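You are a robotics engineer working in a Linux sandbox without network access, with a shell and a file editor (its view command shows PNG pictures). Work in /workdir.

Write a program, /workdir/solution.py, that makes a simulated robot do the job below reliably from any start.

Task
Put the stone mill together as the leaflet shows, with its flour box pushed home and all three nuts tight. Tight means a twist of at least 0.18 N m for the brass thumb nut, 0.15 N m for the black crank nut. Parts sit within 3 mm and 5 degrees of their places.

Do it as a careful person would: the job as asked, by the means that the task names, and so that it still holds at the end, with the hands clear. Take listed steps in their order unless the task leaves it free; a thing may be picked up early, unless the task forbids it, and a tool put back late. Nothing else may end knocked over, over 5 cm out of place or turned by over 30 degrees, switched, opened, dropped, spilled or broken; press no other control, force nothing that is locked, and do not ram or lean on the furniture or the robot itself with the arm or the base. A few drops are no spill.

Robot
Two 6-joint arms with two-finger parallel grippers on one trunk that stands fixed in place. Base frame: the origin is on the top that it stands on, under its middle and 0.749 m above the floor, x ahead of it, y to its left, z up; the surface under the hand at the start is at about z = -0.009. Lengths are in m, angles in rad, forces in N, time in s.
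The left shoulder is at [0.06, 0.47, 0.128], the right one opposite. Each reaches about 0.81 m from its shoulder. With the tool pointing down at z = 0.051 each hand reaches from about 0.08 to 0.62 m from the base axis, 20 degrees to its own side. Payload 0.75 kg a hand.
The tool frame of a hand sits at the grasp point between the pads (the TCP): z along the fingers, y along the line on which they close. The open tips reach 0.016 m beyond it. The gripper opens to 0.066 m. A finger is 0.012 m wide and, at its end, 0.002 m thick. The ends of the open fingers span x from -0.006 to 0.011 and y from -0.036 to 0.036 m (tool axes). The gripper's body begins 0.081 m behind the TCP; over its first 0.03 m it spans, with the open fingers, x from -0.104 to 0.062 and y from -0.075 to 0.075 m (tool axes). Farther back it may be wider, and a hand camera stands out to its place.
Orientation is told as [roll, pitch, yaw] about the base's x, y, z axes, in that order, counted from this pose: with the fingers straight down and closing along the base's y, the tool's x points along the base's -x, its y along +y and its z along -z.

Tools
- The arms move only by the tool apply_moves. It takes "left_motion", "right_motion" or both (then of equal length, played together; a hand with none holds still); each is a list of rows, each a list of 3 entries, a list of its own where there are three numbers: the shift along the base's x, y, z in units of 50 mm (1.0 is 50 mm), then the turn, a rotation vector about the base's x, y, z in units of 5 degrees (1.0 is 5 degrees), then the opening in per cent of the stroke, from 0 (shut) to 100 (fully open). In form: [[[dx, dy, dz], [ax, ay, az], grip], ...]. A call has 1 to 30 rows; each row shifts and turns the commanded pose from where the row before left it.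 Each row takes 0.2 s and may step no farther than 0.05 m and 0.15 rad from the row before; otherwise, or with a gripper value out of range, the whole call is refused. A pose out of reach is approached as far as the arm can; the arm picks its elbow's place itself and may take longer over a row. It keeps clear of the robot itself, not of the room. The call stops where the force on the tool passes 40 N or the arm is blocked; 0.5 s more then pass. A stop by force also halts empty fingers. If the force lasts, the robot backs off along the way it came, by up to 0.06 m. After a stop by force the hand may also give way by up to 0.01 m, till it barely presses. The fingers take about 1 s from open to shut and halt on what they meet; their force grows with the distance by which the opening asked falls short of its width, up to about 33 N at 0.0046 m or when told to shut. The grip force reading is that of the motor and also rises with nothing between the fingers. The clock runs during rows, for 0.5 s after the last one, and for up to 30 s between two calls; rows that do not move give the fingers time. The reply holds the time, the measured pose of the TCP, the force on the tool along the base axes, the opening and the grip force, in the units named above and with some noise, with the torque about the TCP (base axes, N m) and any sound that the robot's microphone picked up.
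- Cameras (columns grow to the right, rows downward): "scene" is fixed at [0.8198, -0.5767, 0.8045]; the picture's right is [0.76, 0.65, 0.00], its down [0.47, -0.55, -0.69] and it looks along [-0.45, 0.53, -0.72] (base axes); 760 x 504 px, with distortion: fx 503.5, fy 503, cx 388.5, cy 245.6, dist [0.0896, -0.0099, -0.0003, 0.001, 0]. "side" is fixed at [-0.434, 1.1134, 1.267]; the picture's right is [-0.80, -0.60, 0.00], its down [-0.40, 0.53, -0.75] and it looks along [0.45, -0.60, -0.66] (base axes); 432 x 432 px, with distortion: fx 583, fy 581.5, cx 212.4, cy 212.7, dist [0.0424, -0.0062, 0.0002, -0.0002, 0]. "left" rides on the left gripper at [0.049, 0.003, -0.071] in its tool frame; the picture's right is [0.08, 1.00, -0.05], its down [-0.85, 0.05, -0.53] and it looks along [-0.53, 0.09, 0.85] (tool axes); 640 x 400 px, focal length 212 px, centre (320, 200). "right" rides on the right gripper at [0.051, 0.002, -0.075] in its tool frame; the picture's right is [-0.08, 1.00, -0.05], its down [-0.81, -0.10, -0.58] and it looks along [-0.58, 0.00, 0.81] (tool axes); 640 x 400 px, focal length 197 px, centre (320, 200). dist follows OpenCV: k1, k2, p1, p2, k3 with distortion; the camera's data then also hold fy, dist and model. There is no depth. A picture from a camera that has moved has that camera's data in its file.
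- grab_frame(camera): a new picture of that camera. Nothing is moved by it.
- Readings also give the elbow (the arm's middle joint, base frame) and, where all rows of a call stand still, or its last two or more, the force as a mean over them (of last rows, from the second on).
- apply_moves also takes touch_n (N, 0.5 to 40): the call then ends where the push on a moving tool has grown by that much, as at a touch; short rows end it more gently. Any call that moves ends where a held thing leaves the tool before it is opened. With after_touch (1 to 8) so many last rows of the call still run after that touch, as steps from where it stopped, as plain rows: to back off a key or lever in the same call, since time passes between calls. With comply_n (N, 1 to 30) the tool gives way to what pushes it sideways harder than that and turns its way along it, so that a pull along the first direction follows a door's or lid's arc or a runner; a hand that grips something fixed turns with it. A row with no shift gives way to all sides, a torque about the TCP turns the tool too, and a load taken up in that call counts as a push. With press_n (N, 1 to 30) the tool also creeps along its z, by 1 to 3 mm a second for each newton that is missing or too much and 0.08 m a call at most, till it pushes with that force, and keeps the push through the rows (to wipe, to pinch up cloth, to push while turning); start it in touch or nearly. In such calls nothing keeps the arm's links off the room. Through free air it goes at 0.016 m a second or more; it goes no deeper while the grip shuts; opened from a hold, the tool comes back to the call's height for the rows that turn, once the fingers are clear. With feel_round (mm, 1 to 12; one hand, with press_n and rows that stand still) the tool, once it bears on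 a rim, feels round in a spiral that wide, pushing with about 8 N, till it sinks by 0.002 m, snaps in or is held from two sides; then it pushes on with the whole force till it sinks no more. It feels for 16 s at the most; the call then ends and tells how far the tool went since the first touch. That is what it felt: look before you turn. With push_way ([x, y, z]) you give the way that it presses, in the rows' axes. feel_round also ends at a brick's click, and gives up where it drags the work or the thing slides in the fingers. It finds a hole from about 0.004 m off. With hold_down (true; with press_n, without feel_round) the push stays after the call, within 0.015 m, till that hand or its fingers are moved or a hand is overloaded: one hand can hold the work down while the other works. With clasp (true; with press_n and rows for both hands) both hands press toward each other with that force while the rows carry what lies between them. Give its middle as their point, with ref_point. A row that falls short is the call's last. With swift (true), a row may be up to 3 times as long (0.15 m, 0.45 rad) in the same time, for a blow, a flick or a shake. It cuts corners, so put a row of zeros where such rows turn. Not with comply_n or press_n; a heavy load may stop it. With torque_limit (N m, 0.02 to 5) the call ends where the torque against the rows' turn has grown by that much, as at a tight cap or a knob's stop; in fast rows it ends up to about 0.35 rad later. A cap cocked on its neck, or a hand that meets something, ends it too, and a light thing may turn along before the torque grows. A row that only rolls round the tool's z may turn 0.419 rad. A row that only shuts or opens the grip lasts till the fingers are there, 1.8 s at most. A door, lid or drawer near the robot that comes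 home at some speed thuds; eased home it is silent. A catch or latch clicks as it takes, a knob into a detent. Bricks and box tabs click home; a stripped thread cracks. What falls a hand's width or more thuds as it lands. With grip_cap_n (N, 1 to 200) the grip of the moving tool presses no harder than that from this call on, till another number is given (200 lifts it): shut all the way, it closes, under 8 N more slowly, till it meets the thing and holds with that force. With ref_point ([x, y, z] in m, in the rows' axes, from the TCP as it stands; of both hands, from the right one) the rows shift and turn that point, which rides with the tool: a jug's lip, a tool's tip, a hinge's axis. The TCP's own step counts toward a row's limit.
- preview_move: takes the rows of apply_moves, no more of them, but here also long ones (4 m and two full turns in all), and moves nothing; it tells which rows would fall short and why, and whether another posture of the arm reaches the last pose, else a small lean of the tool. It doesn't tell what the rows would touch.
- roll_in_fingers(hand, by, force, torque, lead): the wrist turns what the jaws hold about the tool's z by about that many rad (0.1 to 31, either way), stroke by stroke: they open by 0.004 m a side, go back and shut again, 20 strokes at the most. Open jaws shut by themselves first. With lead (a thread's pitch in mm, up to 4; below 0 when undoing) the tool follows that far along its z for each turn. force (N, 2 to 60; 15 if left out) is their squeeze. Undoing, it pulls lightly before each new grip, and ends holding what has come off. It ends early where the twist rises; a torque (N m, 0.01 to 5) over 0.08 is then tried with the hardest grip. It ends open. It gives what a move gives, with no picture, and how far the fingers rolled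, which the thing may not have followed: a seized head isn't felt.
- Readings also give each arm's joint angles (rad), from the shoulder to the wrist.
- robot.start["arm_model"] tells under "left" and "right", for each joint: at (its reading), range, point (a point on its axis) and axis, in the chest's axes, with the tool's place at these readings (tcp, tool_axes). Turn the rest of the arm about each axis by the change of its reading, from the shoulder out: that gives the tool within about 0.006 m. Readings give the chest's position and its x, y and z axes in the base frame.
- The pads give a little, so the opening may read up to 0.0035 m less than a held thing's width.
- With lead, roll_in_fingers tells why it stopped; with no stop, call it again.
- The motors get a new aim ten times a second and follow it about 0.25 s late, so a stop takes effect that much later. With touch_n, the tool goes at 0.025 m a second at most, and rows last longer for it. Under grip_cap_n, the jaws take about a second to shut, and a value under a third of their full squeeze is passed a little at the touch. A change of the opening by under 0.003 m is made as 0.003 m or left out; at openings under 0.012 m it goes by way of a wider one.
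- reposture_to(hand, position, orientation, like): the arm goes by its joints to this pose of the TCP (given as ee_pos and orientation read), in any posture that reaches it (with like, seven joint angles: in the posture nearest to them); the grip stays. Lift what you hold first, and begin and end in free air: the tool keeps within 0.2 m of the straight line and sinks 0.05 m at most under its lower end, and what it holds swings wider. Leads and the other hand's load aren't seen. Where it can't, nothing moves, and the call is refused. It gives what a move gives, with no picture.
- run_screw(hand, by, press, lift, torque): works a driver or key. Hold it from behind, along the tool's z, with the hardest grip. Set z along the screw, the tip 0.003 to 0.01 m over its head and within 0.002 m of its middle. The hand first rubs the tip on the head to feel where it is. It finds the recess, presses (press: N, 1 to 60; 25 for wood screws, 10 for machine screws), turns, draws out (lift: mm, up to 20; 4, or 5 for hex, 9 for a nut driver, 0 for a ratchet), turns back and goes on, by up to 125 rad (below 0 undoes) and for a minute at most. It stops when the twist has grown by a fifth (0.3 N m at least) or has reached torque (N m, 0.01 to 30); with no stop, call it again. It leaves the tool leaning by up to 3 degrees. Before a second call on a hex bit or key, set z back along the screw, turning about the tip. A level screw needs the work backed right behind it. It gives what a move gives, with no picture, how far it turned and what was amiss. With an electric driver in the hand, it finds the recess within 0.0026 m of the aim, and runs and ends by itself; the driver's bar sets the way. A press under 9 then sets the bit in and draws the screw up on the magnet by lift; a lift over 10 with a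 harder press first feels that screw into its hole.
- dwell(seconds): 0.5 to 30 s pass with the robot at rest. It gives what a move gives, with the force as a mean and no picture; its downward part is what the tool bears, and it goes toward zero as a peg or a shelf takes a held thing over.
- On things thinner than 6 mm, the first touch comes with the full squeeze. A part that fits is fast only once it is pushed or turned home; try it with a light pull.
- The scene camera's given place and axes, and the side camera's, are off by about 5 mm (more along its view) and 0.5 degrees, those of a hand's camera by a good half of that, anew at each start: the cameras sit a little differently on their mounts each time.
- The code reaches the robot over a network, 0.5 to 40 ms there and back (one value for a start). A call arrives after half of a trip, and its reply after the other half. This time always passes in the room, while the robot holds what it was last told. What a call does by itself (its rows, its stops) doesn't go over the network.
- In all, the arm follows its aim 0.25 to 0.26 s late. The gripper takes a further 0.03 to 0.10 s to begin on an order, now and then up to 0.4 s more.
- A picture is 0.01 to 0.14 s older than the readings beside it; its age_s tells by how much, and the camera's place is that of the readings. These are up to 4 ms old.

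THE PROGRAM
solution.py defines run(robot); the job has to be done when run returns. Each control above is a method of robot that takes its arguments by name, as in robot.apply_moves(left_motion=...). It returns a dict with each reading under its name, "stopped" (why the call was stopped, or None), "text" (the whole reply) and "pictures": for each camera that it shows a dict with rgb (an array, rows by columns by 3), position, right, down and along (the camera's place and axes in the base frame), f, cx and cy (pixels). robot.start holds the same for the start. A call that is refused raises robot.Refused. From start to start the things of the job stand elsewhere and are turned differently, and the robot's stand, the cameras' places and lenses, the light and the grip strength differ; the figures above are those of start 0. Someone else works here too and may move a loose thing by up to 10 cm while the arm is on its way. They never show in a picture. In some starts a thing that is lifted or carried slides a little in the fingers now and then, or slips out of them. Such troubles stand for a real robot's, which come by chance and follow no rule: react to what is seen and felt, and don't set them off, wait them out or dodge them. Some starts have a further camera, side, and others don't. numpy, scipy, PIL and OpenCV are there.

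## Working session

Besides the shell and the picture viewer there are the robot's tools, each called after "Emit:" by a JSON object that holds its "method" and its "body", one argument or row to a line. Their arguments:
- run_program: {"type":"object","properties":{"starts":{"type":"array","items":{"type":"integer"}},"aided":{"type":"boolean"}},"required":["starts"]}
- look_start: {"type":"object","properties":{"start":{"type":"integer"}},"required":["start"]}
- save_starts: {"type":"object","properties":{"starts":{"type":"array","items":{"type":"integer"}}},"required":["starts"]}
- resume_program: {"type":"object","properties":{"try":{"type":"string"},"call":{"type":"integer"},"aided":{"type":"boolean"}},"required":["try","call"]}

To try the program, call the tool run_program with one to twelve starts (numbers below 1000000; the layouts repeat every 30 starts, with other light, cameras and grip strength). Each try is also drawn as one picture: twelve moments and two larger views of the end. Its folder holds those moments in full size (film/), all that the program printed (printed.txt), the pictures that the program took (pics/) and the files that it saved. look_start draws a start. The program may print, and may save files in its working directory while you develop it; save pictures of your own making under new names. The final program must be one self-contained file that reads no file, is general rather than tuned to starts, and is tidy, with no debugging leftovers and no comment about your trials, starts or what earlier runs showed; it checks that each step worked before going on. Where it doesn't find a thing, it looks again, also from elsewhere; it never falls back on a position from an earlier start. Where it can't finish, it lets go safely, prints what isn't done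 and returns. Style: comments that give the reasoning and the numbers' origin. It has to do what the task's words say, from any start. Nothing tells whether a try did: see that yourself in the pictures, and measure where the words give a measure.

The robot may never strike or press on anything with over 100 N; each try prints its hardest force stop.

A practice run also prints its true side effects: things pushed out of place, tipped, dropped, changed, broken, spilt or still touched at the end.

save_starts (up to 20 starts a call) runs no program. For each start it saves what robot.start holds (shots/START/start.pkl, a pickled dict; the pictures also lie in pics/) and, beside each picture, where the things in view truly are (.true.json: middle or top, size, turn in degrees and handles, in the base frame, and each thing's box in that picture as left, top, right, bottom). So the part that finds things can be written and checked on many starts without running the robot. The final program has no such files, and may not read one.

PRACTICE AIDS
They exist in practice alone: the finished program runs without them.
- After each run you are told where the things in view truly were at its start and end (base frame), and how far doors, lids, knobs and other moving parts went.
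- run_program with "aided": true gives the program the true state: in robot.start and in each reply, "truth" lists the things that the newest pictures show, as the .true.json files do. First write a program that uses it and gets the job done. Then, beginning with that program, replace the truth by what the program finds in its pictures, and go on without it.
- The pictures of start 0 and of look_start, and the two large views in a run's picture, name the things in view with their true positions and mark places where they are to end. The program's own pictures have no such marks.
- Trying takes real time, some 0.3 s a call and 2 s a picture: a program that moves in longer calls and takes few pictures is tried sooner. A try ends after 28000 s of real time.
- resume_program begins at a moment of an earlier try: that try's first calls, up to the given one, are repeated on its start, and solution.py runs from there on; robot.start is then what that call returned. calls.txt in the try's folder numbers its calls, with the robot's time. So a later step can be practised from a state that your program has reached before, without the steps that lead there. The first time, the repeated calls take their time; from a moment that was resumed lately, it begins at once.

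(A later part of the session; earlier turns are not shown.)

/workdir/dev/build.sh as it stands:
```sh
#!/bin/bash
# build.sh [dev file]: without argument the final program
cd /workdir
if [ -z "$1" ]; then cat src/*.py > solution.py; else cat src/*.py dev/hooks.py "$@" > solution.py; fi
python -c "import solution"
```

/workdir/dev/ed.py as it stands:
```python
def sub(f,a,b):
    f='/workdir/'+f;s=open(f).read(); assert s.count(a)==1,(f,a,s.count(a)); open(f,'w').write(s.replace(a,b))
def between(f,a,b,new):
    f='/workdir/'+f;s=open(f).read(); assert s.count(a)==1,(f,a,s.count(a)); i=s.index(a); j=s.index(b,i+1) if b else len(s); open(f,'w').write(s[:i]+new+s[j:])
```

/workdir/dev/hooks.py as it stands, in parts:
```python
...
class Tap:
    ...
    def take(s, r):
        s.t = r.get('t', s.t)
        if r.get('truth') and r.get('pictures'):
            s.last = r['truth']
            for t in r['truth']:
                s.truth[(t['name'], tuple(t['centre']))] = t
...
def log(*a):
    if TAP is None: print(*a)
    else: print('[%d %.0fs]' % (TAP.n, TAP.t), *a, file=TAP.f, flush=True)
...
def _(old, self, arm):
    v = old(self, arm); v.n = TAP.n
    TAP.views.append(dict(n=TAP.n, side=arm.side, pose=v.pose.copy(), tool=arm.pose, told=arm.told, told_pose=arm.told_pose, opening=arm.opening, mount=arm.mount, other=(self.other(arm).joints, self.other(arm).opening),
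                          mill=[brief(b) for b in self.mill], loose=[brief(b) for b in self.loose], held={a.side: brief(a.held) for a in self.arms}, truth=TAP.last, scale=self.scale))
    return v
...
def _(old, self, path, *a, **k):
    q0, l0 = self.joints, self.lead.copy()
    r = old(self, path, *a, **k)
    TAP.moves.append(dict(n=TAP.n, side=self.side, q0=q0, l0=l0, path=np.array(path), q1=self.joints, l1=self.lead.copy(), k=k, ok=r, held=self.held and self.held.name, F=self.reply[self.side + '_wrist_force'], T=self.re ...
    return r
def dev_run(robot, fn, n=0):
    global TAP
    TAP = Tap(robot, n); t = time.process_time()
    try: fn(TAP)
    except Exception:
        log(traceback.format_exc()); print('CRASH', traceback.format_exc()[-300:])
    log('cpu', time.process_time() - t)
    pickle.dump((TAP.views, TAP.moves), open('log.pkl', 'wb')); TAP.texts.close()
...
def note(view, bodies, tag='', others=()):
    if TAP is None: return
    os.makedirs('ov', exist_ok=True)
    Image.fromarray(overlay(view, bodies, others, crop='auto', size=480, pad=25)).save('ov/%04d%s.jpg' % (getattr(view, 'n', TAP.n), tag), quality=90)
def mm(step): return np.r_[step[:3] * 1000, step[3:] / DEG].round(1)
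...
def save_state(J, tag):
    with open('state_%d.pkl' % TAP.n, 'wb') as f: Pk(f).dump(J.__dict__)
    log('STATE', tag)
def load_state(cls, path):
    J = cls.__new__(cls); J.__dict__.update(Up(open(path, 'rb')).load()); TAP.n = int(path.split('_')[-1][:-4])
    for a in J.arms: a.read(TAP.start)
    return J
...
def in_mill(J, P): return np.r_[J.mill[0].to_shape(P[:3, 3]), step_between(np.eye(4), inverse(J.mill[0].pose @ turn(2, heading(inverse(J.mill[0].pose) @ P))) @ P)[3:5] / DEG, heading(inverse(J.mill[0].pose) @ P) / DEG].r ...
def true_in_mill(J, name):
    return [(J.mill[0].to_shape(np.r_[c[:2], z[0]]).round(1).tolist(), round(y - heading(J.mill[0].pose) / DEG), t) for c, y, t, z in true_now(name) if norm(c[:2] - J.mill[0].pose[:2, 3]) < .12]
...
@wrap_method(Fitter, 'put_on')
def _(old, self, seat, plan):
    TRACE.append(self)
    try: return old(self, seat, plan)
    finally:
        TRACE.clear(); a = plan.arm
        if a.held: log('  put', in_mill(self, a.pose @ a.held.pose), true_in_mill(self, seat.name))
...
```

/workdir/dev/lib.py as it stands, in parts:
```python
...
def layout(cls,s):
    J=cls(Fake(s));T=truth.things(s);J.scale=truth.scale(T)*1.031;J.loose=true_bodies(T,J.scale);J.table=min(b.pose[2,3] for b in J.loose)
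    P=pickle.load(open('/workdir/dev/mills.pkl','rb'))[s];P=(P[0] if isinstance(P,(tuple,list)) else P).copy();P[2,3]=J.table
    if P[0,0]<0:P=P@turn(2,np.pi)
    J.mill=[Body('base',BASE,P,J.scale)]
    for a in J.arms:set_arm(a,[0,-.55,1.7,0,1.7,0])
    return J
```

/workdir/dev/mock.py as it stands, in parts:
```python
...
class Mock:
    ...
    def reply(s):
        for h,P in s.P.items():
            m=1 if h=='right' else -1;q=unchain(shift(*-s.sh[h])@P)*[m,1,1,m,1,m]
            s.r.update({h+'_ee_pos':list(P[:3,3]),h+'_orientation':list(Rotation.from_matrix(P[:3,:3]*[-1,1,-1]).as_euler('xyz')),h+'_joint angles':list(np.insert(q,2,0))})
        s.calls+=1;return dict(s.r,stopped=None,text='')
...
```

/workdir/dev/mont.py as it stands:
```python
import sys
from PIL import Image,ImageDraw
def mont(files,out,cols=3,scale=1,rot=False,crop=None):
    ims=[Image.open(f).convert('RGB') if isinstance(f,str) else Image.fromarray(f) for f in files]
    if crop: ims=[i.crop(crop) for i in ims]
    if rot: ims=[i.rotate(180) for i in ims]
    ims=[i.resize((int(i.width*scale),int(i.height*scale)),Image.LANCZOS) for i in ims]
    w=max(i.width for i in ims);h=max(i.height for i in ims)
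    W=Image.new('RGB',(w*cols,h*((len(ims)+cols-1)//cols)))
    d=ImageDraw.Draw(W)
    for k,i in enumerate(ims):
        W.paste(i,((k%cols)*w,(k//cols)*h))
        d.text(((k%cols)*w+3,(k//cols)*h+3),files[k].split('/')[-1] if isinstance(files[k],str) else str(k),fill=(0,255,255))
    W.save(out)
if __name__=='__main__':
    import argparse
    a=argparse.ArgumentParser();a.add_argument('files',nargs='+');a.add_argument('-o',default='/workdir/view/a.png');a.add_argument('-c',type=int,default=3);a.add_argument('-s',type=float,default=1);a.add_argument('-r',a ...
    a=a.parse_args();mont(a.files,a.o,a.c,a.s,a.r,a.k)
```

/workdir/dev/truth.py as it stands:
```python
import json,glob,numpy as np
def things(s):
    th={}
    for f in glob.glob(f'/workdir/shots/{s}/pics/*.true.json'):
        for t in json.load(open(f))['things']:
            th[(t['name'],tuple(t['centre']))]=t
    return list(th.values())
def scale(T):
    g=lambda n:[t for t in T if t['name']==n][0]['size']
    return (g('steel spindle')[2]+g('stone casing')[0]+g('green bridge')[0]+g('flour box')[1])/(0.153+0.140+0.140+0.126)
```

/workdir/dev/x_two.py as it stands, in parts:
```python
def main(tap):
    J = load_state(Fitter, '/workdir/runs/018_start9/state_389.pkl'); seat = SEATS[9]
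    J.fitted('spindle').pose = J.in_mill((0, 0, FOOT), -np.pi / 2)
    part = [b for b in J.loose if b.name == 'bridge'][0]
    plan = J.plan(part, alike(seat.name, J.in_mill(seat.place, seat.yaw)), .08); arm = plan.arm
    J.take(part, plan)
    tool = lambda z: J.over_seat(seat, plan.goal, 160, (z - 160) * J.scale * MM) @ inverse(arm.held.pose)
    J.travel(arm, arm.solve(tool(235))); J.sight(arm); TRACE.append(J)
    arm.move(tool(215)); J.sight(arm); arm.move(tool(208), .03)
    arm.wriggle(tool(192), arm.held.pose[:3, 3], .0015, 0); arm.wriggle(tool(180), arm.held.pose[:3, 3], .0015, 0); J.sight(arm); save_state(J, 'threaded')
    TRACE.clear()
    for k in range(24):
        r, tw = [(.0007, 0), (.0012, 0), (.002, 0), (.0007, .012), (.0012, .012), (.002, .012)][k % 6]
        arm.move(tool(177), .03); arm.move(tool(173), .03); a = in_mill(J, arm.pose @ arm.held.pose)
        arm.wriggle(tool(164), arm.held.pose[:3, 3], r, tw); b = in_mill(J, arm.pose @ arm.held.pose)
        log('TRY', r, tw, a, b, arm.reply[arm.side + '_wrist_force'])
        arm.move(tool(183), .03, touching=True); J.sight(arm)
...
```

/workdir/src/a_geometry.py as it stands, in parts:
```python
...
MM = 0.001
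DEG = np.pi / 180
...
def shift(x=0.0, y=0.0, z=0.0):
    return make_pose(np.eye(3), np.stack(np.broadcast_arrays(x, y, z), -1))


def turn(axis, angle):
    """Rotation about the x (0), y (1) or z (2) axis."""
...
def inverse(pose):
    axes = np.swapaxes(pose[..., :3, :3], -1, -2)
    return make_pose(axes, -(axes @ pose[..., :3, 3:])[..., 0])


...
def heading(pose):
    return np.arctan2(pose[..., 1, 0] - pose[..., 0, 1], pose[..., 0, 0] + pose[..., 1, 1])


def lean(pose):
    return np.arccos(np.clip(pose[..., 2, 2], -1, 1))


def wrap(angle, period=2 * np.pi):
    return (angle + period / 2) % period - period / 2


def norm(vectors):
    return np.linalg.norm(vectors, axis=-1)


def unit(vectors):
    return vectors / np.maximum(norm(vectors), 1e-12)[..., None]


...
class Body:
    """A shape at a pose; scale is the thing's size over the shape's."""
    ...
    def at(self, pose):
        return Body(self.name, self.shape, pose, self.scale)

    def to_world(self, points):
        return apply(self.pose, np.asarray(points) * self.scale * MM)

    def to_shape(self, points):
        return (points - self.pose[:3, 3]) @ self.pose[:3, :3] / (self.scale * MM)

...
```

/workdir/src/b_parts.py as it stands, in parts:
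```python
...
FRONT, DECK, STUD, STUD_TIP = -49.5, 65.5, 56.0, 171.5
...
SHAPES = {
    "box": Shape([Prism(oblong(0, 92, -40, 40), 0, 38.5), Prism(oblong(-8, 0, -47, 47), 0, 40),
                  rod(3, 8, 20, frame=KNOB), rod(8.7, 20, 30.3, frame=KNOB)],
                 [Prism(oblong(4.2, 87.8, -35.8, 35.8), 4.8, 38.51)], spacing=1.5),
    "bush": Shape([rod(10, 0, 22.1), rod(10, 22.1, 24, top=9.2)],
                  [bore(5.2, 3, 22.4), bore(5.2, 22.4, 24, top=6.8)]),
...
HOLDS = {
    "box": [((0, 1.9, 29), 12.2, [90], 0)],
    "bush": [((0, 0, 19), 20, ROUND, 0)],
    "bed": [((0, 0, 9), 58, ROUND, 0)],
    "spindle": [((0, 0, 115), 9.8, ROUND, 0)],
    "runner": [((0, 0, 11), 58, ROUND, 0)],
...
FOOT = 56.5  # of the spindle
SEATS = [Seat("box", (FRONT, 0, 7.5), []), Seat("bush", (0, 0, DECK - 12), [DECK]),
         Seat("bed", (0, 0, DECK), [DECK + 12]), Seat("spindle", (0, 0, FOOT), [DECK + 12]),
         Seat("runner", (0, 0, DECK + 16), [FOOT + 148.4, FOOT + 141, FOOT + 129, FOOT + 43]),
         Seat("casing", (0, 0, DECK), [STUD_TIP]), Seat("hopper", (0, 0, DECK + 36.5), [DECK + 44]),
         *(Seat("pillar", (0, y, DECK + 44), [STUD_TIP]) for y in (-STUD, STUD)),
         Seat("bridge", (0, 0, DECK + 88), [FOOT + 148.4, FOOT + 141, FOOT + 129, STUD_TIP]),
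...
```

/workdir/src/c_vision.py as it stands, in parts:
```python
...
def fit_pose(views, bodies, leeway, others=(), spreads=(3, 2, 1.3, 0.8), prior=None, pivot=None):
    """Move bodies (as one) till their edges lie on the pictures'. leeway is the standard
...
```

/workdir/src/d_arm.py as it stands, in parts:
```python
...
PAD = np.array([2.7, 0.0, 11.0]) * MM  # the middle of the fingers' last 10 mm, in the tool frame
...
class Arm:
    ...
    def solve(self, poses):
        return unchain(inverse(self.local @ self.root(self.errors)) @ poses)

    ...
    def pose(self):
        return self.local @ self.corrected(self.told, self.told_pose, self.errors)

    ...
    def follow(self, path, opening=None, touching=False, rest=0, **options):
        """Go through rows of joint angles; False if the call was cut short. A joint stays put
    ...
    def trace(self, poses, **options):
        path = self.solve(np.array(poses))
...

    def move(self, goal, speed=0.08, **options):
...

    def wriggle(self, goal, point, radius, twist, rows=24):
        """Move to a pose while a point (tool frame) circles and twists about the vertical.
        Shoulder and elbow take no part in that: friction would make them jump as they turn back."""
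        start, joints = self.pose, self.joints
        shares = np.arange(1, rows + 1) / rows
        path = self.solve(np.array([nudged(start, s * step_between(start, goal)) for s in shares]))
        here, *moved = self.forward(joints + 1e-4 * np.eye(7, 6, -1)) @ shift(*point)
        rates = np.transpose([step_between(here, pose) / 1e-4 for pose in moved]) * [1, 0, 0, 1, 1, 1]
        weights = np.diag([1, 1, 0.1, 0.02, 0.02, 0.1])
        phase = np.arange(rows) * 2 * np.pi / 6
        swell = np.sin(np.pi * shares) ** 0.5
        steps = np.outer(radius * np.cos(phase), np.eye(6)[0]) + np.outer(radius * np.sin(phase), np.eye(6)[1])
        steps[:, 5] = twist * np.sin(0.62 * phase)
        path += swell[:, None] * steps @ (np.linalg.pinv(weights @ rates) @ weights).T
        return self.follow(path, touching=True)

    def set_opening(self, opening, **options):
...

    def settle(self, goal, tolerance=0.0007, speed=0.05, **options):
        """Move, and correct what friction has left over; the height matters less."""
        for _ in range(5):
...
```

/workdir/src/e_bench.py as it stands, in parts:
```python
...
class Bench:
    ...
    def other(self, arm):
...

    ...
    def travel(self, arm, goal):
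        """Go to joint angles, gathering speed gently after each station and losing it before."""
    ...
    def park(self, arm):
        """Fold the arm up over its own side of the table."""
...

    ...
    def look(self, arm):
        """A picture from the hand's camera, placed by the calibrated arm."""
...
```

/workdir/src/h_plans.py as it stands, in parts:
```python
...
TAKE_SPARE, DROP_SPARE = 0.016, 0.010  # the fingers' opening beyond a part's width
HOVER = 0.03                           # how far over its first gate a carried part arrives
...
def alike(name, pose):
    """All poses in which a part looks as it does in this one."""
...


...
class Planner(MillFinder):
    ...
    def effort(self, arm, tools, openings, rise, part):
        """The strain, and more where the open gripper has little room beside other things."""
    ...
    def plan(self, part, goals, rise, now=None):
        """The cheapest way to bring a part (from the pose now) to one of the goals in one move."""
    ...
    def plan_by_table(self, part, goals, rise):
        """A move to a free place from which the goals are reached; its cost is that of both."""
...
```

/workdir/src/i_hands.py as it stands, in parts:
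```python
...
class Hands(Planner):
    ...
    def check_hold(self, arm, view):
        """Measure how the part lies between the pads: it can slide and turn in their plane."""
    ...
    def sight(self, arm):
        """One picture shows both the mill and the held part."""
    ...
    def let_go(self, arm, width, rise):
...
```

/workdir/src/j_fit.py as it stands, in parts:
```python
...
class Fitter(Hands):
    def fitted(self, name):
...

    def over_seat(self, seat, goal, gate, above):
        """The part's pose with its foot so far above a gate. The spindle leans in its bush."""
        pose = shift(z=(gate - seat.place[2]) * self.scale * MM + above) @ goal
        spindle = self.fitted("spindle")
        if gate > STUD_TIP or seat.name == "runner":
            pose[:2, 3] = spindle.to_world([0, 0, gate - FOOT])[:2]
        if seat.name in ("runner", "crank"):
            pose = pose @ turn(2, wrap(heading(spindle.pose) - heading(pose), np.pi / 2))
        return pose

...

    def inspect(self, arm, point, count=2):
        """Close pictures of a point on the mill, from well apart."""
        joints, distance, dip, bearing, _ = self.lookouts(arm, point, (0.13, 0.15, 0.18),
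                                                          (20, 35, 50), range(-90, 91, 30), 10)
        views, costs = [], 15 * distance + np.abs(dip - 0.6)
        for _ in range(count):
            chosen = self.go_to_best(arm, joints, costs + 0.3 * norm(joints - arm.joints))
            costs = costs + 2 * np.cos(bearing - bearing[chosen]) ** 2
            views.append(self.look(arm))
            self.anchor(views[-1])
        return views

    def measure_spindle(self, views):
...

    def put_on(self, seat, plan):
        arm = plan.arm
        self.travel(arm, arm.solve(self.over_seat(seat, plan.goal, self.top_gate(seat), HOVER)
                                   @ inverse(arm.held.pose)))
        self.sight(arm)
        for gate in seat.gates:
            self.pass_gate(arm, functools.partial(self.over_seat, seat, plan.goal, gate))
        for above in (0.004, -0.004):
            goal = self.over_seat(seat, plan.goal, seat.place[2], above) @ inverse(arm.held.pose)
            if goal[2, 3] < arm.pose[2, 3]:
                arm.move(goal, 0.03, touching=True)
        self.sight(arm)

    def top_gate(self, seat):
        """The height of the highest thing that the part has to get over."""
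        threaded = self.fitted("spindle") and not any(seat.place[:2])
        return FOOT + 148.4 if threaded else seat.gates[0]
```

```bash
cd /workdir && python - <<'E'
import sys; sys.path.insert(0,'dev')
from ed import *
sub('src/d_arm.py',"        swell = np.sin(np.pi * shares) ** 0.5\n","        swell = np.sin(np.pi * shares).clip(0) ** 0.3\n")
between('dev/x_two.py','    for k in range(24):','def run','''    rng = np.random.default_rng(0)
    for k in range(24):
        r, tw, dz = [(.0008, 0, 2), (.0015, 0, 2), (.0012, .01, 2), (.0012, 0, 1)][k % 4]
        off = shift(*unit(rng.normal(size=2)) * (k // 12) * .0008)
        arm.move(tool(177), .03); arm.move(off @ tool(174), .03); a = in_mill(J, arm.pose @ arm.held.pose); o = ['%.1f' % a[2]]
        for i in range(8):
            arm.wriggle(off @ tool(a[2] - dz), arm.held.pose[:3, 3], r, tw, 12); a = in_mill(J, arm.pose @ arm.held.pose)
            o.append('%.1f(%.1f,%.1f;%d)' % (a[2], a[0], a[1], arm.reply[arm.side + '_wrist_force'][2]))
            if a[2] < 167.5: break
        log('TRY', k % 4, *o)
        arm.move(tool(183), .03, touching=True); J.sight(arm)
''')
E
dev/build.sh dev/x_two.py
```

```text
(no output)
```

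Emit:
{"method": "resume_program", "body": {
  "try": "018_start9",
  "call": 389,
  "aided": true
}}

```text
start 9: the program ran to its end; ended at 1027 s after 208 calls; force stops 0; side effects: mill bridge is still touched; picture: runs/020_start9/film.png
truly, at the start (base frame, m): flour box middle [0.537, -0.044, 0.018], turned -131.0 degrees; brass bush middle [0.269, -0.05, 0.011], turned 40.0 degrees; grey bed stone middle [0.243, 0.338, 0.007], turned 28.0 degrees; steel spindle middle [0.414, -0.052, 0.073], turned -78.0 degrees; beige runner stone middle [0.205, 0.006, 0.008], turned 102.0 degrees; stone casing middle [0.51, 0.169, 0.02], turned -33.0 degrees; wooden hopper middle [0.186, 0.156, 0.02], turned 12.0 degrees; black pillar middle [0.301, 0.287, 0.02], turned 70.0 degrees; black pillar middle [0.087, 0.264, 0.02], turned 178.0 degrees; green bridge middle [0.206, -0.117, 0.004], turned 105.0 degrees; orange crank middle [0.453, -0.318, 0.024], turned 117.0 degrees; brass thumb nut middle [0.203, -0.229, 0.006], turned -21.0 degrees; brass thumb nut middle [0.108, -0.023, 0.006], turned 10.0 degrees; black crank nut middle [0.262, 0.466, 0.008], turned 48.0 degrees; spindle block middle [0.414, -0.052, 0.012], turned -74.0 degrees
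truly, at the end (base frame, m): flour box middle [0.537, -0.044, 0.018], turned -131.0 degrees; steel spindle middle [0.362, 0.133, 0.123], turned -88.0 degrees; stone casing middle [0.362, 0.134, 0.082], turned -89.0 degrees; wooden hopper middle [0.362, 0.133, 0.116], turned 63.0 degrees; black pillar middle [0.361, 0.187, 0.123], turned 63.0 degrees; black pillar middle [0.362, 0.082, 0.123], turned 122.0 degrees; green bridge middle [0.362, 0.132, 0.177], turned 92.0 degrees; orange crank middle [0.453, -0.318, 0.024], turned 117.0 degrees; brass thumb nut middle [0.203, -0.229, 0.006], turned -21.0 degrees; brass thumb nut middle [0.108, -0.023, 0.006], turned 10.0 degrees; black crank nut middle [0.262, 0.466, 0.008], turned 48.0 degrees; spindle block middle [0.414, -0.051, 0.012], turned -74.0 degrees; leaflet middle [0.517, 0.493, 0.128], turned -73.0 degrees
```

```bash
cd /workdir; grep -E "TRY| z [0-9.]+ err|STATE" runs/020_start9/out.log | cut -c11-200
```

```text
     m z 215.0 err [ 0.2  0.3  0.5  0.2 -0.1 -0.2] F [ 2. -2.  7.]
     m z 208.0 err [ 0.4  0.6 -0.4 -0.1  0.   0.1] F [ 3. -2.  7.]
     w z 192.0 err [ 0.2  0.1 -1.1  0.2 -0.1  0. ] F [ 3. -3.  7.]
     w z 180.0 err [-0.9  0.  -0.4  0.2  0.1  0. ] F [-1. -0.  3.]
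 STATE threaded
 TRY 0 174.7 168.9(-0.7,0.5;5) 165.7(-0.6,0.6;4)
 TRY 1 172.6 170.0(-1.7,0.6;1) 167.0(-0.9,0.7;5)
 TRY 2 175.4 170.0(-1.8,1.2;4) 167.1(-0.2,1.2;5)
 TRY 3 172.1 168.2(-0.8,0.8;5) 166.3(-0.6,0.7;0)
 TRY 0 173.3 167.9(-0.7,0.4;5) 165.0(-0.4,0.3;7)
 TRY 1 173.2 170.9(-1.9,0.1;3) 170.1(-1.6,0.3;4) 169.7(-0.5,-0.2;4) 169.2(-0.3,0.1;-1) 168.0(-0.2,0.4;5) 165.0(-0.9,0.7;6)
 TRY 2 173.3 170.3(-1.4,0.3;2) 167.2(-0.2,0.5;5)
 TRY 3 173.0 171.6(-1.0,-0.7;3) 171.4(-1.4,-0.5;2) 170.6(-0.2,-0.2;3) 170.1(-1.7,0.4;0) 168.7(-0.2,0.3;6) 167.3(-0.2,0.5;4)
 TRY 0 173.8 170.1(-0.5,-0.6;7) 169.4(-0.3,-0.8;3) 169.6(-0.2,-1.1;1) 169.6(-0.3,-1.0;3) 169.6(0.3,-1.9;0) 169.6(-0.1,-1.9;2) 169.6(-0.1,-2.0;7) 169.6(0.5,-2.5;7)
 TRY 1 175.6 173.2(-1.5,-0.3;5) 170.8(-0.8,0.1;6) 167.8(-0.4,0.5;3) 165.1(-1.1,1.4;2)
 TRY 2 172.2 169.7(-0.5,-0.9;6) 169.7(0.4,-1.8;10) 169.7(0.5,-1.8;6) 169.7(0.5,-1.9;5) 169.7(0.2,-2.0;9) 169.6(-0.0,-1.9;12) 169.6(-0.1,-2.3;11) 169.6(-0.2,-2.3;10)
 TRY 3 175.6 175.8(-2.1,0.6;0) 174.4(-0.9,0.9;-6) 172.4(0.3,-1.0;5) 169.0(-0.4,0.4;6) 166.8(-0.9,0.5;0)
 TRY 0 174.1 169.6(0.2,0.6;0) 165.8(-0.6,0.3;4)
 TRY 1 172.6 172.1(-1.8,-0.7;3) 170.2(-1.6,-1.2;-5) 170.0(0.6,-1.0;11) 170.0(0.6,-1.1;5) 170.0(0.4,-1.0;12) 170.0(0.4,-1.0;4) 170.0(0.4,-1.0;12) 170.0(0.4,-1.0;14)
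 TRY 2 173.9 169.8(-0.9,1.4;5) 167.2(-0.6,1.4;5)
 TRY 3 173.3 168.6(-1.8,0.4;-4) 169.9(-1.7,0.2;3) 167.7(-1.8,0.8;-3) 164.2(-0.4,0.2;6)
 TRY 0 172.7 167.5(-1.0,0.3;-5) 166.0(-1.0,0.9;0)
 TRY 1 170.9 168.6(0.4,0.2;3) 165.8(-0.4,0.4;-2)
 TRY 2 174.7 169.1(0.1,0.1;4) 168.2(-0.9,0.3;3) 167.2(-0.9,0.3;6)
 TRY 3 171.6 168.9(-0.5,0.6;1) 167.6(-0.6,0.7;3) 166.0(-0.3,0.9;4)
 TRY 0 172.5 171.3(-1.4,0.6;4) 169.4(-0.4,1.6;1) 166.5(-0.8,0.6;0)
 TRY 1 174.9 174.9(-0.9,0.3;0) 173.0(1.2,0.9;3) 169.0(0.8,0.4;1) 166.1(0.1,1.2;3)
] TRY 2 174.9 173.5(1.8,-0.1;5) 173.3(1.6,0.2;16) 169.1(0.2,1.1;0) 166.0(0.9,1.7;8)
] TRY 3 176.4 173.4(1.0,1.0;1) 170.7(-0.6,0.8;1) 166.9(-0.8,1.5;2)
```

```bash
cd /workdir && python - <<'E'
import sys; sys.path.insert(0,'dev')
from ed import *
between('src/j_fit.py','    def over_seat(','    def inspect','''    def over_seat(self, seat, goal, height):
        """The part's pose with its foot at a height (mm) in the mill. Till the bridge is on the
        studs, the spindle leans in its bush, and what goes over it has to follow."""
        pose = shift(z=(height - seat.place[2]) * self.scale * MM) @ goal
        spindle = self.fitted("spindle")
        if seat.gates[0] > STUD_TIP and (seat.name != "bridge" or height > STUD_TIP + 6):
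            pose[:2, 3] = spindle.to_world([0, 0, min(height, seat.gates[0]) - FOOT])[:2]
        if seat.name in ("runner", "crank"):
            pose = pose @ turn(2, wrap(heading(spindle.pose) - heading(pose), np.pi / 2))
        return pose

    def height(self, arm):
        """Of the held part's foot, in the mill's mm."""
        return self.mill[0].to_shape((arm.pose @ arm.held.pose)[:3, 3])[2]

    def ease_down(self, arm, seat, goal, end):
        """Lower the held part to a height; False if it sticks for good. The fits have about
        0.5 mm of play, the arm errs by as much and the hold gives way at about 8 N. So the part
        goes down wriggling, in steps that press with 5 N at most where it catches on a gate;
        there it is lifted clear and comes down a little aside."""
        def tool(height):
            return shift(*aside) @ self.over_seat(seat, goal, height) @ inverse(arm.held.pose)

        aside, catches = np.zeros(2), 0
        twist = {"bed": 1, "runner": 2, "crank": 2, "casing": 0.4, "bridge": 0.4}.get(seat.name, 0)
        while catches < 10:
            before = self.height(arm)
            ahead = [before - gate - 3 for gate in [*seat.gates, end] if gate < before + 4]
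            step = np.clip(min(ahead, default=0), 4, 12)
            arm.wriggle(tool(max(before - step, end - 3)), arm.held.pose[:3, 3],
                        0.001 if step < 5 else 0.0006, twist * (1 + catches / 3) * DEG,
                        12 if step < 5 else 6)
            height = self.height(arm)
            if height < end + (2.5 if before - height < 1 else 0.5):
                self.sight(arm)
                if self.height(arm) < end + 3:
                    return True
            elif before - height < 1:
                catches += 1
                aside = 0.0004 * catches ** 0.5 * np.array([np.cos(2.4 * catches), np.sin(2.4 * catches)])
                arm.move(tool(height + 4), 0.02, touching=True)
                self.sight(arm)
            elif step > 5:
                aside = np.zeros(2)
        return False

''')
between('src/j_fit.py','    def put_on(','    def top_gate','''    def put_on(self, seat, plan, end):
        def tool(height):
            return self.over_seat(seat, plan.goal, height) @ inverse(arm.held.pose)

        arm = plan.arm
        self.travel(arm, arm.solve(shift(z=HOVER) @ tool(self.top_gate(seat))))
        self.sight(arm)
        arm.move(tool(seat.gates[0] + 12), 0.05)
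        self.sight(arm)
        arm.move(tool(seat.gates[0] + 4), 0.03)
        return self.ease_down(arm, seat, plan.goal, end)

''')
sub('dev/hooks.py',"def _(old, self, seat, plan):","def _(old, self, seat, plan, *r):")
sub('dev/hooks.py',"try: return old(self, seat, plan)","try: return old(self, seat, plan, *r)")
E
cat > src/k_nuts.py <<'E'


# ======================================================================================
# Running the nuts down
# ======================================================================================

class Screwer(Fitter):
    def arc(self, arm, nut, hold, opening):
        """The cost and the tool poses of the best stroke that turns a nut clockwise."""
        tools = nut.pose @ turn(2, np.arange(0, -720, -7.5) * DEG) @ hold
        costs = self.effort(arm, tools, opening, 0.01, nut)
        jerks = np.abs(np.diff(arm.solve(tools), axis=0)).max(1) > 0.4
        best = np.inf, tools[:0]
        for first, count in itertools.product(range(48), range(6, 42)):
            run = slice(first, first + count)
            cost = costs[run].max() + 40 / count
            if cost < best[0] and not jerks[run][:-1].any():
                best = cost, tools[run]
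        return best

    def best_stroke(self, nut):
        (point, width, *_), = HOLDS[nut.name]
        holds = (shift(*np.multiply(point, self.scale * MM))
                 @ turn(1, np.pi + np.radians(range(-70, 71, 10))) @ shift(*-PAD))
        return min(((*self.arc(arm, nut, hold, width * self.scale * MM + DROP_SPARE), arm)
                    for arm in self.arms for hold in holds), key=lambda stroke: stroke[0])
E
cat > dev/stroketest.py <<'E'
from lib import *
for s in range(30):
    J=layout(Screwer,s);J.loose=[b for b in J.loose if b.name in('leaflet','block')];o=[]
    for seat in SEATS:
        b=Body(seat.name,SHAPES[seat.name],J.in_mill(seat.place,seat.yaw),J.scale)
        if 'nut' in seat.name:
            c,T,a=J.best_stroke(b);o.append('%s %.1f arc %d tilt %d'%(a.side[0],c,7.5*(len(T)-1),np.sign(T[0,2,0])*(180-lean(T[0])/DEG)) if len(T) else 'NONE')
        J.mill.append(b)
    print(s,J.mill[0].pose[:2,3],' | '.join(o))
E
time python dev/stroketest.py
```

```text
0 [0.37 0.06] r 5.0 arc 127 tilt -40 | l 3.0 arc 292 tilt 0 | l 4.3 arc 142 tilt -20
1 [ 0.36 -0.06] r 3.0 arc 277 tilt 0 | l 4.9 arc 127 tilt -30 | r 4.3 arc 142 tilt -20
2 [ 0.34 -0.12] r 2.8 arc 277 tilt 0 | r 3.1 arc 285 tilt 0 | r 2.8 arc 285 tilt 0
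3 [ 0.4  -0.04] r 3.3 arc 292 tilt 0 | l 5.1 arc 120 tilt -30 | r 4.8 arc 127 tilt -30
4 [0.33 0.11] l 3.1 arc 292 tilt 0 | l 2.7 arc 277 tilt 0 | l 2.8 arc 285 tilt 0
5 [0.39 0.07] l 5.1 arc 120 tilt -30 | l 3.0 arc 285 tilt 0 | l 4.4 arc 135 tilt -20
6 [0.4  0.09] l 5.1 arc 112 tilt -30 | l 3.0 arc 277 tilt 0 | l 4.3 arc 135 tilt -20
7 [0.34 0.03] r 3.6 arc 300 tilt 0 | l 3.0 arc 285 tilt 0 | l 4.4 arc 142 tilt -20
8 [0.35 0.01] r 3.6 arc 300 tilt 0 | l 3.1 arc 285 tilt 0 | l 4.7 arc 127 tilt -30
9 [0.35 0.15] l 3.1 arc 277 tilt 0 | l 2.7 arc 277 tilt 0 | l 2.8 arc 285 tilt 0
10 [0.41 0.06] l 5.4 arc 112 tilt -30 | l 3.1 arc 285 tilt 0 | l 4.6 arc 142 tilt -30
11 [0.4  0.08] l 5.2 arc 112 tilt -30 | l 3.0 arc 285 tilt 0 | l 4.4 arc 142 tilt -30
12 [0.32 0.15] l 2.9 arc 285 tilt 0 | l 2.6 arc 285 tilt 0 | l 2.7 arc 285 tilt 0
13 [0.38 0.11] l 3.9 arc 300 tilt 0 | l 2.9 arc 277 tilt 0 | l 3.0 arc 292 tilt 0
14 [0.41 0.02] r 4.8 arc 135 tilt -30 | l 3.9 arc 300 tilt 0 | l 5.1 arc 120 tilt -40
15 [ 0.34 -0.09] r 2.8 arc 277 tilt 0 | r 3.6 arc 300 tilt 0 | r 3.0 arc 285 tilt 0
16 [0.4  0.08] l 4.9 arc 135 tilt -30 | l 3.1 arc 277 tilt 0 | l 4.4 arc 142 tilt -20
17 [0.25 0.07] l 3.0 arc 277 tilt 0 | l 2.9 arc 270 tilt 0 | l 2.8 arc 285 tilt 0
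18 [0.39 0.13] l 3.6 arc 300 tilt 0 | l 2.9 arc 277 tilt 0 | l 3.0 arc 292 tilt 0
19 [0.4  0.02] r 4.9 arc 127 tilt -30 | l 4.1 arc 300 tilt 0 | l 5.1 arc 127 tilt -40
20 [0.23 0.18] l 2.6 arc 270 tilt 0 | l 2.5 arc 277 tilt 0 | l 2.5 arc 270 tilt 0
21 [0.38 0.01] r 4.4 arc 142 tilt -20 | l 3.3 arc 292 tilt 0 | l 4.9 arc 127 tilt -40
22 [ 0.35 -0.04] r 3.0 arc 277 tilt 0 | l 4.5 arc 135 tilt -20 | r 4.3 arc 142 tilt -30
23 [0.34 0.05] r 4.7 arc 135 tilt -30 | l 2.9 arc 285 tilt 0 | l 3.3 arc 300 tilt 0
24 [ 0.39 -0.11] r 3.0 arc 277 tilt 0 | r 3.8 arc 300 tilt 0 | r 3.1 arc 292 tilt 0
25 [0.32 0.08] l 3.4 arc 300 tilt 0 | l 2.8 arc 277 tilt 0 | l 3.0 arc 285 tilt 0
26 [0.41 0.11] l 4.8 arc 142 tilt -30 | l 2.9 arc 285 tilt 0 | l 3.7 arc 300 tilt 0
27 [0.39 0.09] l 4.8 arc 127 tilt -30 | l 2.9 arc 285 tilt 0 | l 4.1 arc 300 tilt 0
28 [0.43 0.07] l 5.3 arc 112 tilt -30 | l 3.3 arc 292 tilt 0 | l 4.8 arc 127 tilt -30
29 [0.31 0.15] l 2.9 arc 277 tilt 0 | l 2.6 arc 277 tilt 0 | l 2.7 arc 285 tilt 0
real	1m3.745s
user	1m53.400s
sys	0m2.980s
```

```bash
cd /workdir && cat > dev/x_two.py <<'E'
def tq(arm): T = np.array(arm.reply[arm.side + '_ft_torque']); return '%.2f/%.2f/%d' % (-T @ arm.told_pose[:3, 2], T[2], arm.reply[arm.side + '_wrist_force'][2])
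def strokes(J, nut, arm, T, n, cap):
    w = HOLDS[nut.name][0][1] * J.scale * MM
    arm.set_opening(w + DROP_SPARE); J.travel(arm, arm.solve(shift(z=.02) @ T[0])); J.sight(arm); dz = 0
    for k in range(n):
        t = [z for z, y, t in true_in_mill(J, nut.name) if norm(z[:2] - J.mill[0].to_shape(nut.pose[:3, 3])[:2]) < 10]
        if t: dz = (t[0][2] - 1.3 - J.mill[0].to_shape(nut.pose[:3, 3])[2]) * MM * J.scale
        P = shift(z=dz) @ T
        arm.settle(P[0], .001); arm.set_opening(0, grip_cap_n=cap); o = [tq(arm), 'g%.0f' % arm.reply[arm.side + '_finger_force']]
        for i in range(1, len(P), 10): arm.trace(P[i:i + 10], touching=True); o.append(tq(arm))
        arm.set_opening(w + DROP_SPARE, grip_cap_n=200); v = J.look(arm); note(v, [nut.at(shift(z=dz) @ nut.pose)], 'nut'); log('STROKE', cap, *o, true_in_mill(J, nut.name))
        arm.trace(P[::-1])
    arm.move(shift(z=.03) @ arm.pose)
def main(tap):
    J = load_state(Screwer, '/workdir/runs/018_start2/state_486.pkl')
    for k, seat in enumerate(SEATS[10:]):
        rise = (J.top_gate(seat) - seat.place[2]) * MM * J.scale + HOVER
        G = alike(seat.name, J.in_mill(seat.place, seat.yaw))
        plan, part = min([(J.plan(b, G, rise), b) for b in J.loose if b.name == seat.name], key=lambda p: p[0].cost)
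        if plan.cost > 6:
            plan = J.plan_by_table(part, G, rise); arm = plan.arm; J.take(part, plan)
            J.travel(arm, arm.solve(shift(z=.04) @ plan.goal @ inverse(arm.held.pose))); J.check_hold(arm, J.look(arm))
            for h in (.008, -.002): arm.move(shift(z=h) @ plan.goal @ inverse(arm.held.pose), .03, touching=h < 0)
            part = J.let_go(arm, plan.width, .05); J.loose.append(part); plan = J.plan(part, G, rise)
        arm = plan.arm; log('=====', seat.name, plan.cost, arm.side, lean(plan.grasp) / DEG)
        J.take(part, plan); isnut = 'nut' in seat.name
        log(J.put_on(seat, plan, seat.gates[0] - 3 if isnut else seat.place[2]))
        p = J.let_go(arm, plan.width, 0.04); J.mill.append(p); p.pose = J.over_seat(seat, plan.goal, in_mill(J, p.pose)[2])
        V = J.inspect(arm, J.mill[-1].middle)
        f = fit_pose(V, [p], [.002] * 3 + [.03] * 3, J.mill[:-1]); log('DONE', seat.name, '%.2f' % f.support, in_mill(J, f.pose), true_in_mill(J, seat.name))
        for v in V: note(v, [p], 'done', J.mill[:-1])
        if k == 1: J.measure_spindle(J.inspect(arm, J.in_mill((0, 0, 190))[:3, 3]))
        save_state(J, seat.name)
        if isnut:
            c, T, a = J.best_stroke(p)
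            if k == 1: T = J.arc(a, p, shift(z=.01) @ turn(1, np.pi + 30 * DEG * np.sign(-turn(1, np.pi + .5)[2, 0])) @ shift(*-PAD), .035)[1]
            J.park(J.other(a)); log('arc', len(T), a.side)
            strokes(J, p, a, T, [9, 18, 8][min(k, 2)], 12)
            if k < 2:
                for cap in (18, 25, 200): strokes(J, p, a, T[:11], 1, cap)
def run(robot): dev_run(robot, main)
E
dev/build.sh dev/x_two.py
```

```text
(no output)
```

Emit:
{"method": "resume_program", "body": {
  "try": "018_start2",
  "call": 486,
  "aided": true
}}

```text
start 2: the program ran to its end; ended at 1936 s after 629 calls; force stops 1, the hardest at 40 N; side effects: none; picture: runs/021_start2/film.png
truly, at the start (base frame, m): flour box middle [0.402, 0.196, 0.015], turned 17.0 degrees; brass bush middle [0.299, 0.053, 0.008], turned -144.0 degrees; grey bed stone middle [0.141, -0.046, 0.004], turned 80.0 degrees; steel spindle middle [0.453, -0.29, 0.072], turned -166.0 degrees; beige runner stone middle [0.246, -0.031, 0.005], turned 67.0 degrees; stone casing middle [0.198, 0.24, 0.017], turned -132.0 degrees; wooden hopper middle [0.506, -0.138, 0.017], turned -69.0 degrees; black pillar middle [0.444, 0.09, 0.017], turned 168.0 degrees; black pillar middle [0.36, 0.308, 0.017], turned 130.0 degrees; green bridge middle [0.293, -0.322, 0.001], turned 30.0 degrees; orange crank middle [0.152, -0.608, 0.021], turned 78.0 degrees; brass thumb nut middle [0.43, -0.468, 0.003], turned 170.0 degrees; brass thumb nut middle [0.239, -0.155, 0.003], turned 10.0 degrees; black crank nut middle [0.246, -0.493, 0.005], turned 174.0 degrees; spindle block middle [0.453, -0.29, 0.009], turned -104.0 degrees; leaflet middle [0.609, 0.192, 0.123], turned -90.0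 degrees
truly, at the end (base frame, m): flour box middle [0.402, 0.196, 0.015], turned 17.0 degrees; brass bush middle [0.333, -0.114, 0.06], turned -60.0 degrees; grey bed stone middle [0.333, -0.114, 0.068], turned -90.0 degrees; steel spindle middle [0.333, -0.115, 0.123], turned -122.0 degrees; beige runner stone middle [0.333, -0.114, 0.084], turned -120.0 degrees; stone casing middle [0.333, -0.114, 0.081], turned -88.0 degrees; wooden hopper middle [0.334, -0.113, 0.116], turned -77.0 degrees; black pillar middle [0.334, -0.169, 0.124], turned -136.0 degrees; black pillar middle [0.331, -0.06, 0.124], turned 120.0 degrees; green bridge middle [0.333, -0.115, 0.15], turned 92.0 degrees; orange crank middle [0.366, -0.139, 0.199], turned -36.0 degrees; brass thumb nut middle [0.334, -0.169, 0.162], turned -37.0 degrees; brass thumb nut middle [0.331, -0.06, 0.162], turned 76.0 degrees; black crank nut middle [0.334, -0.116, 0.197], turned 55.0 degrees; spindle block middle [0.452, -0.292, 0.009], turned -104.0 degrees; leaflet middle [0.609, 0.192, 0.123], turned -90.0 degrees
```

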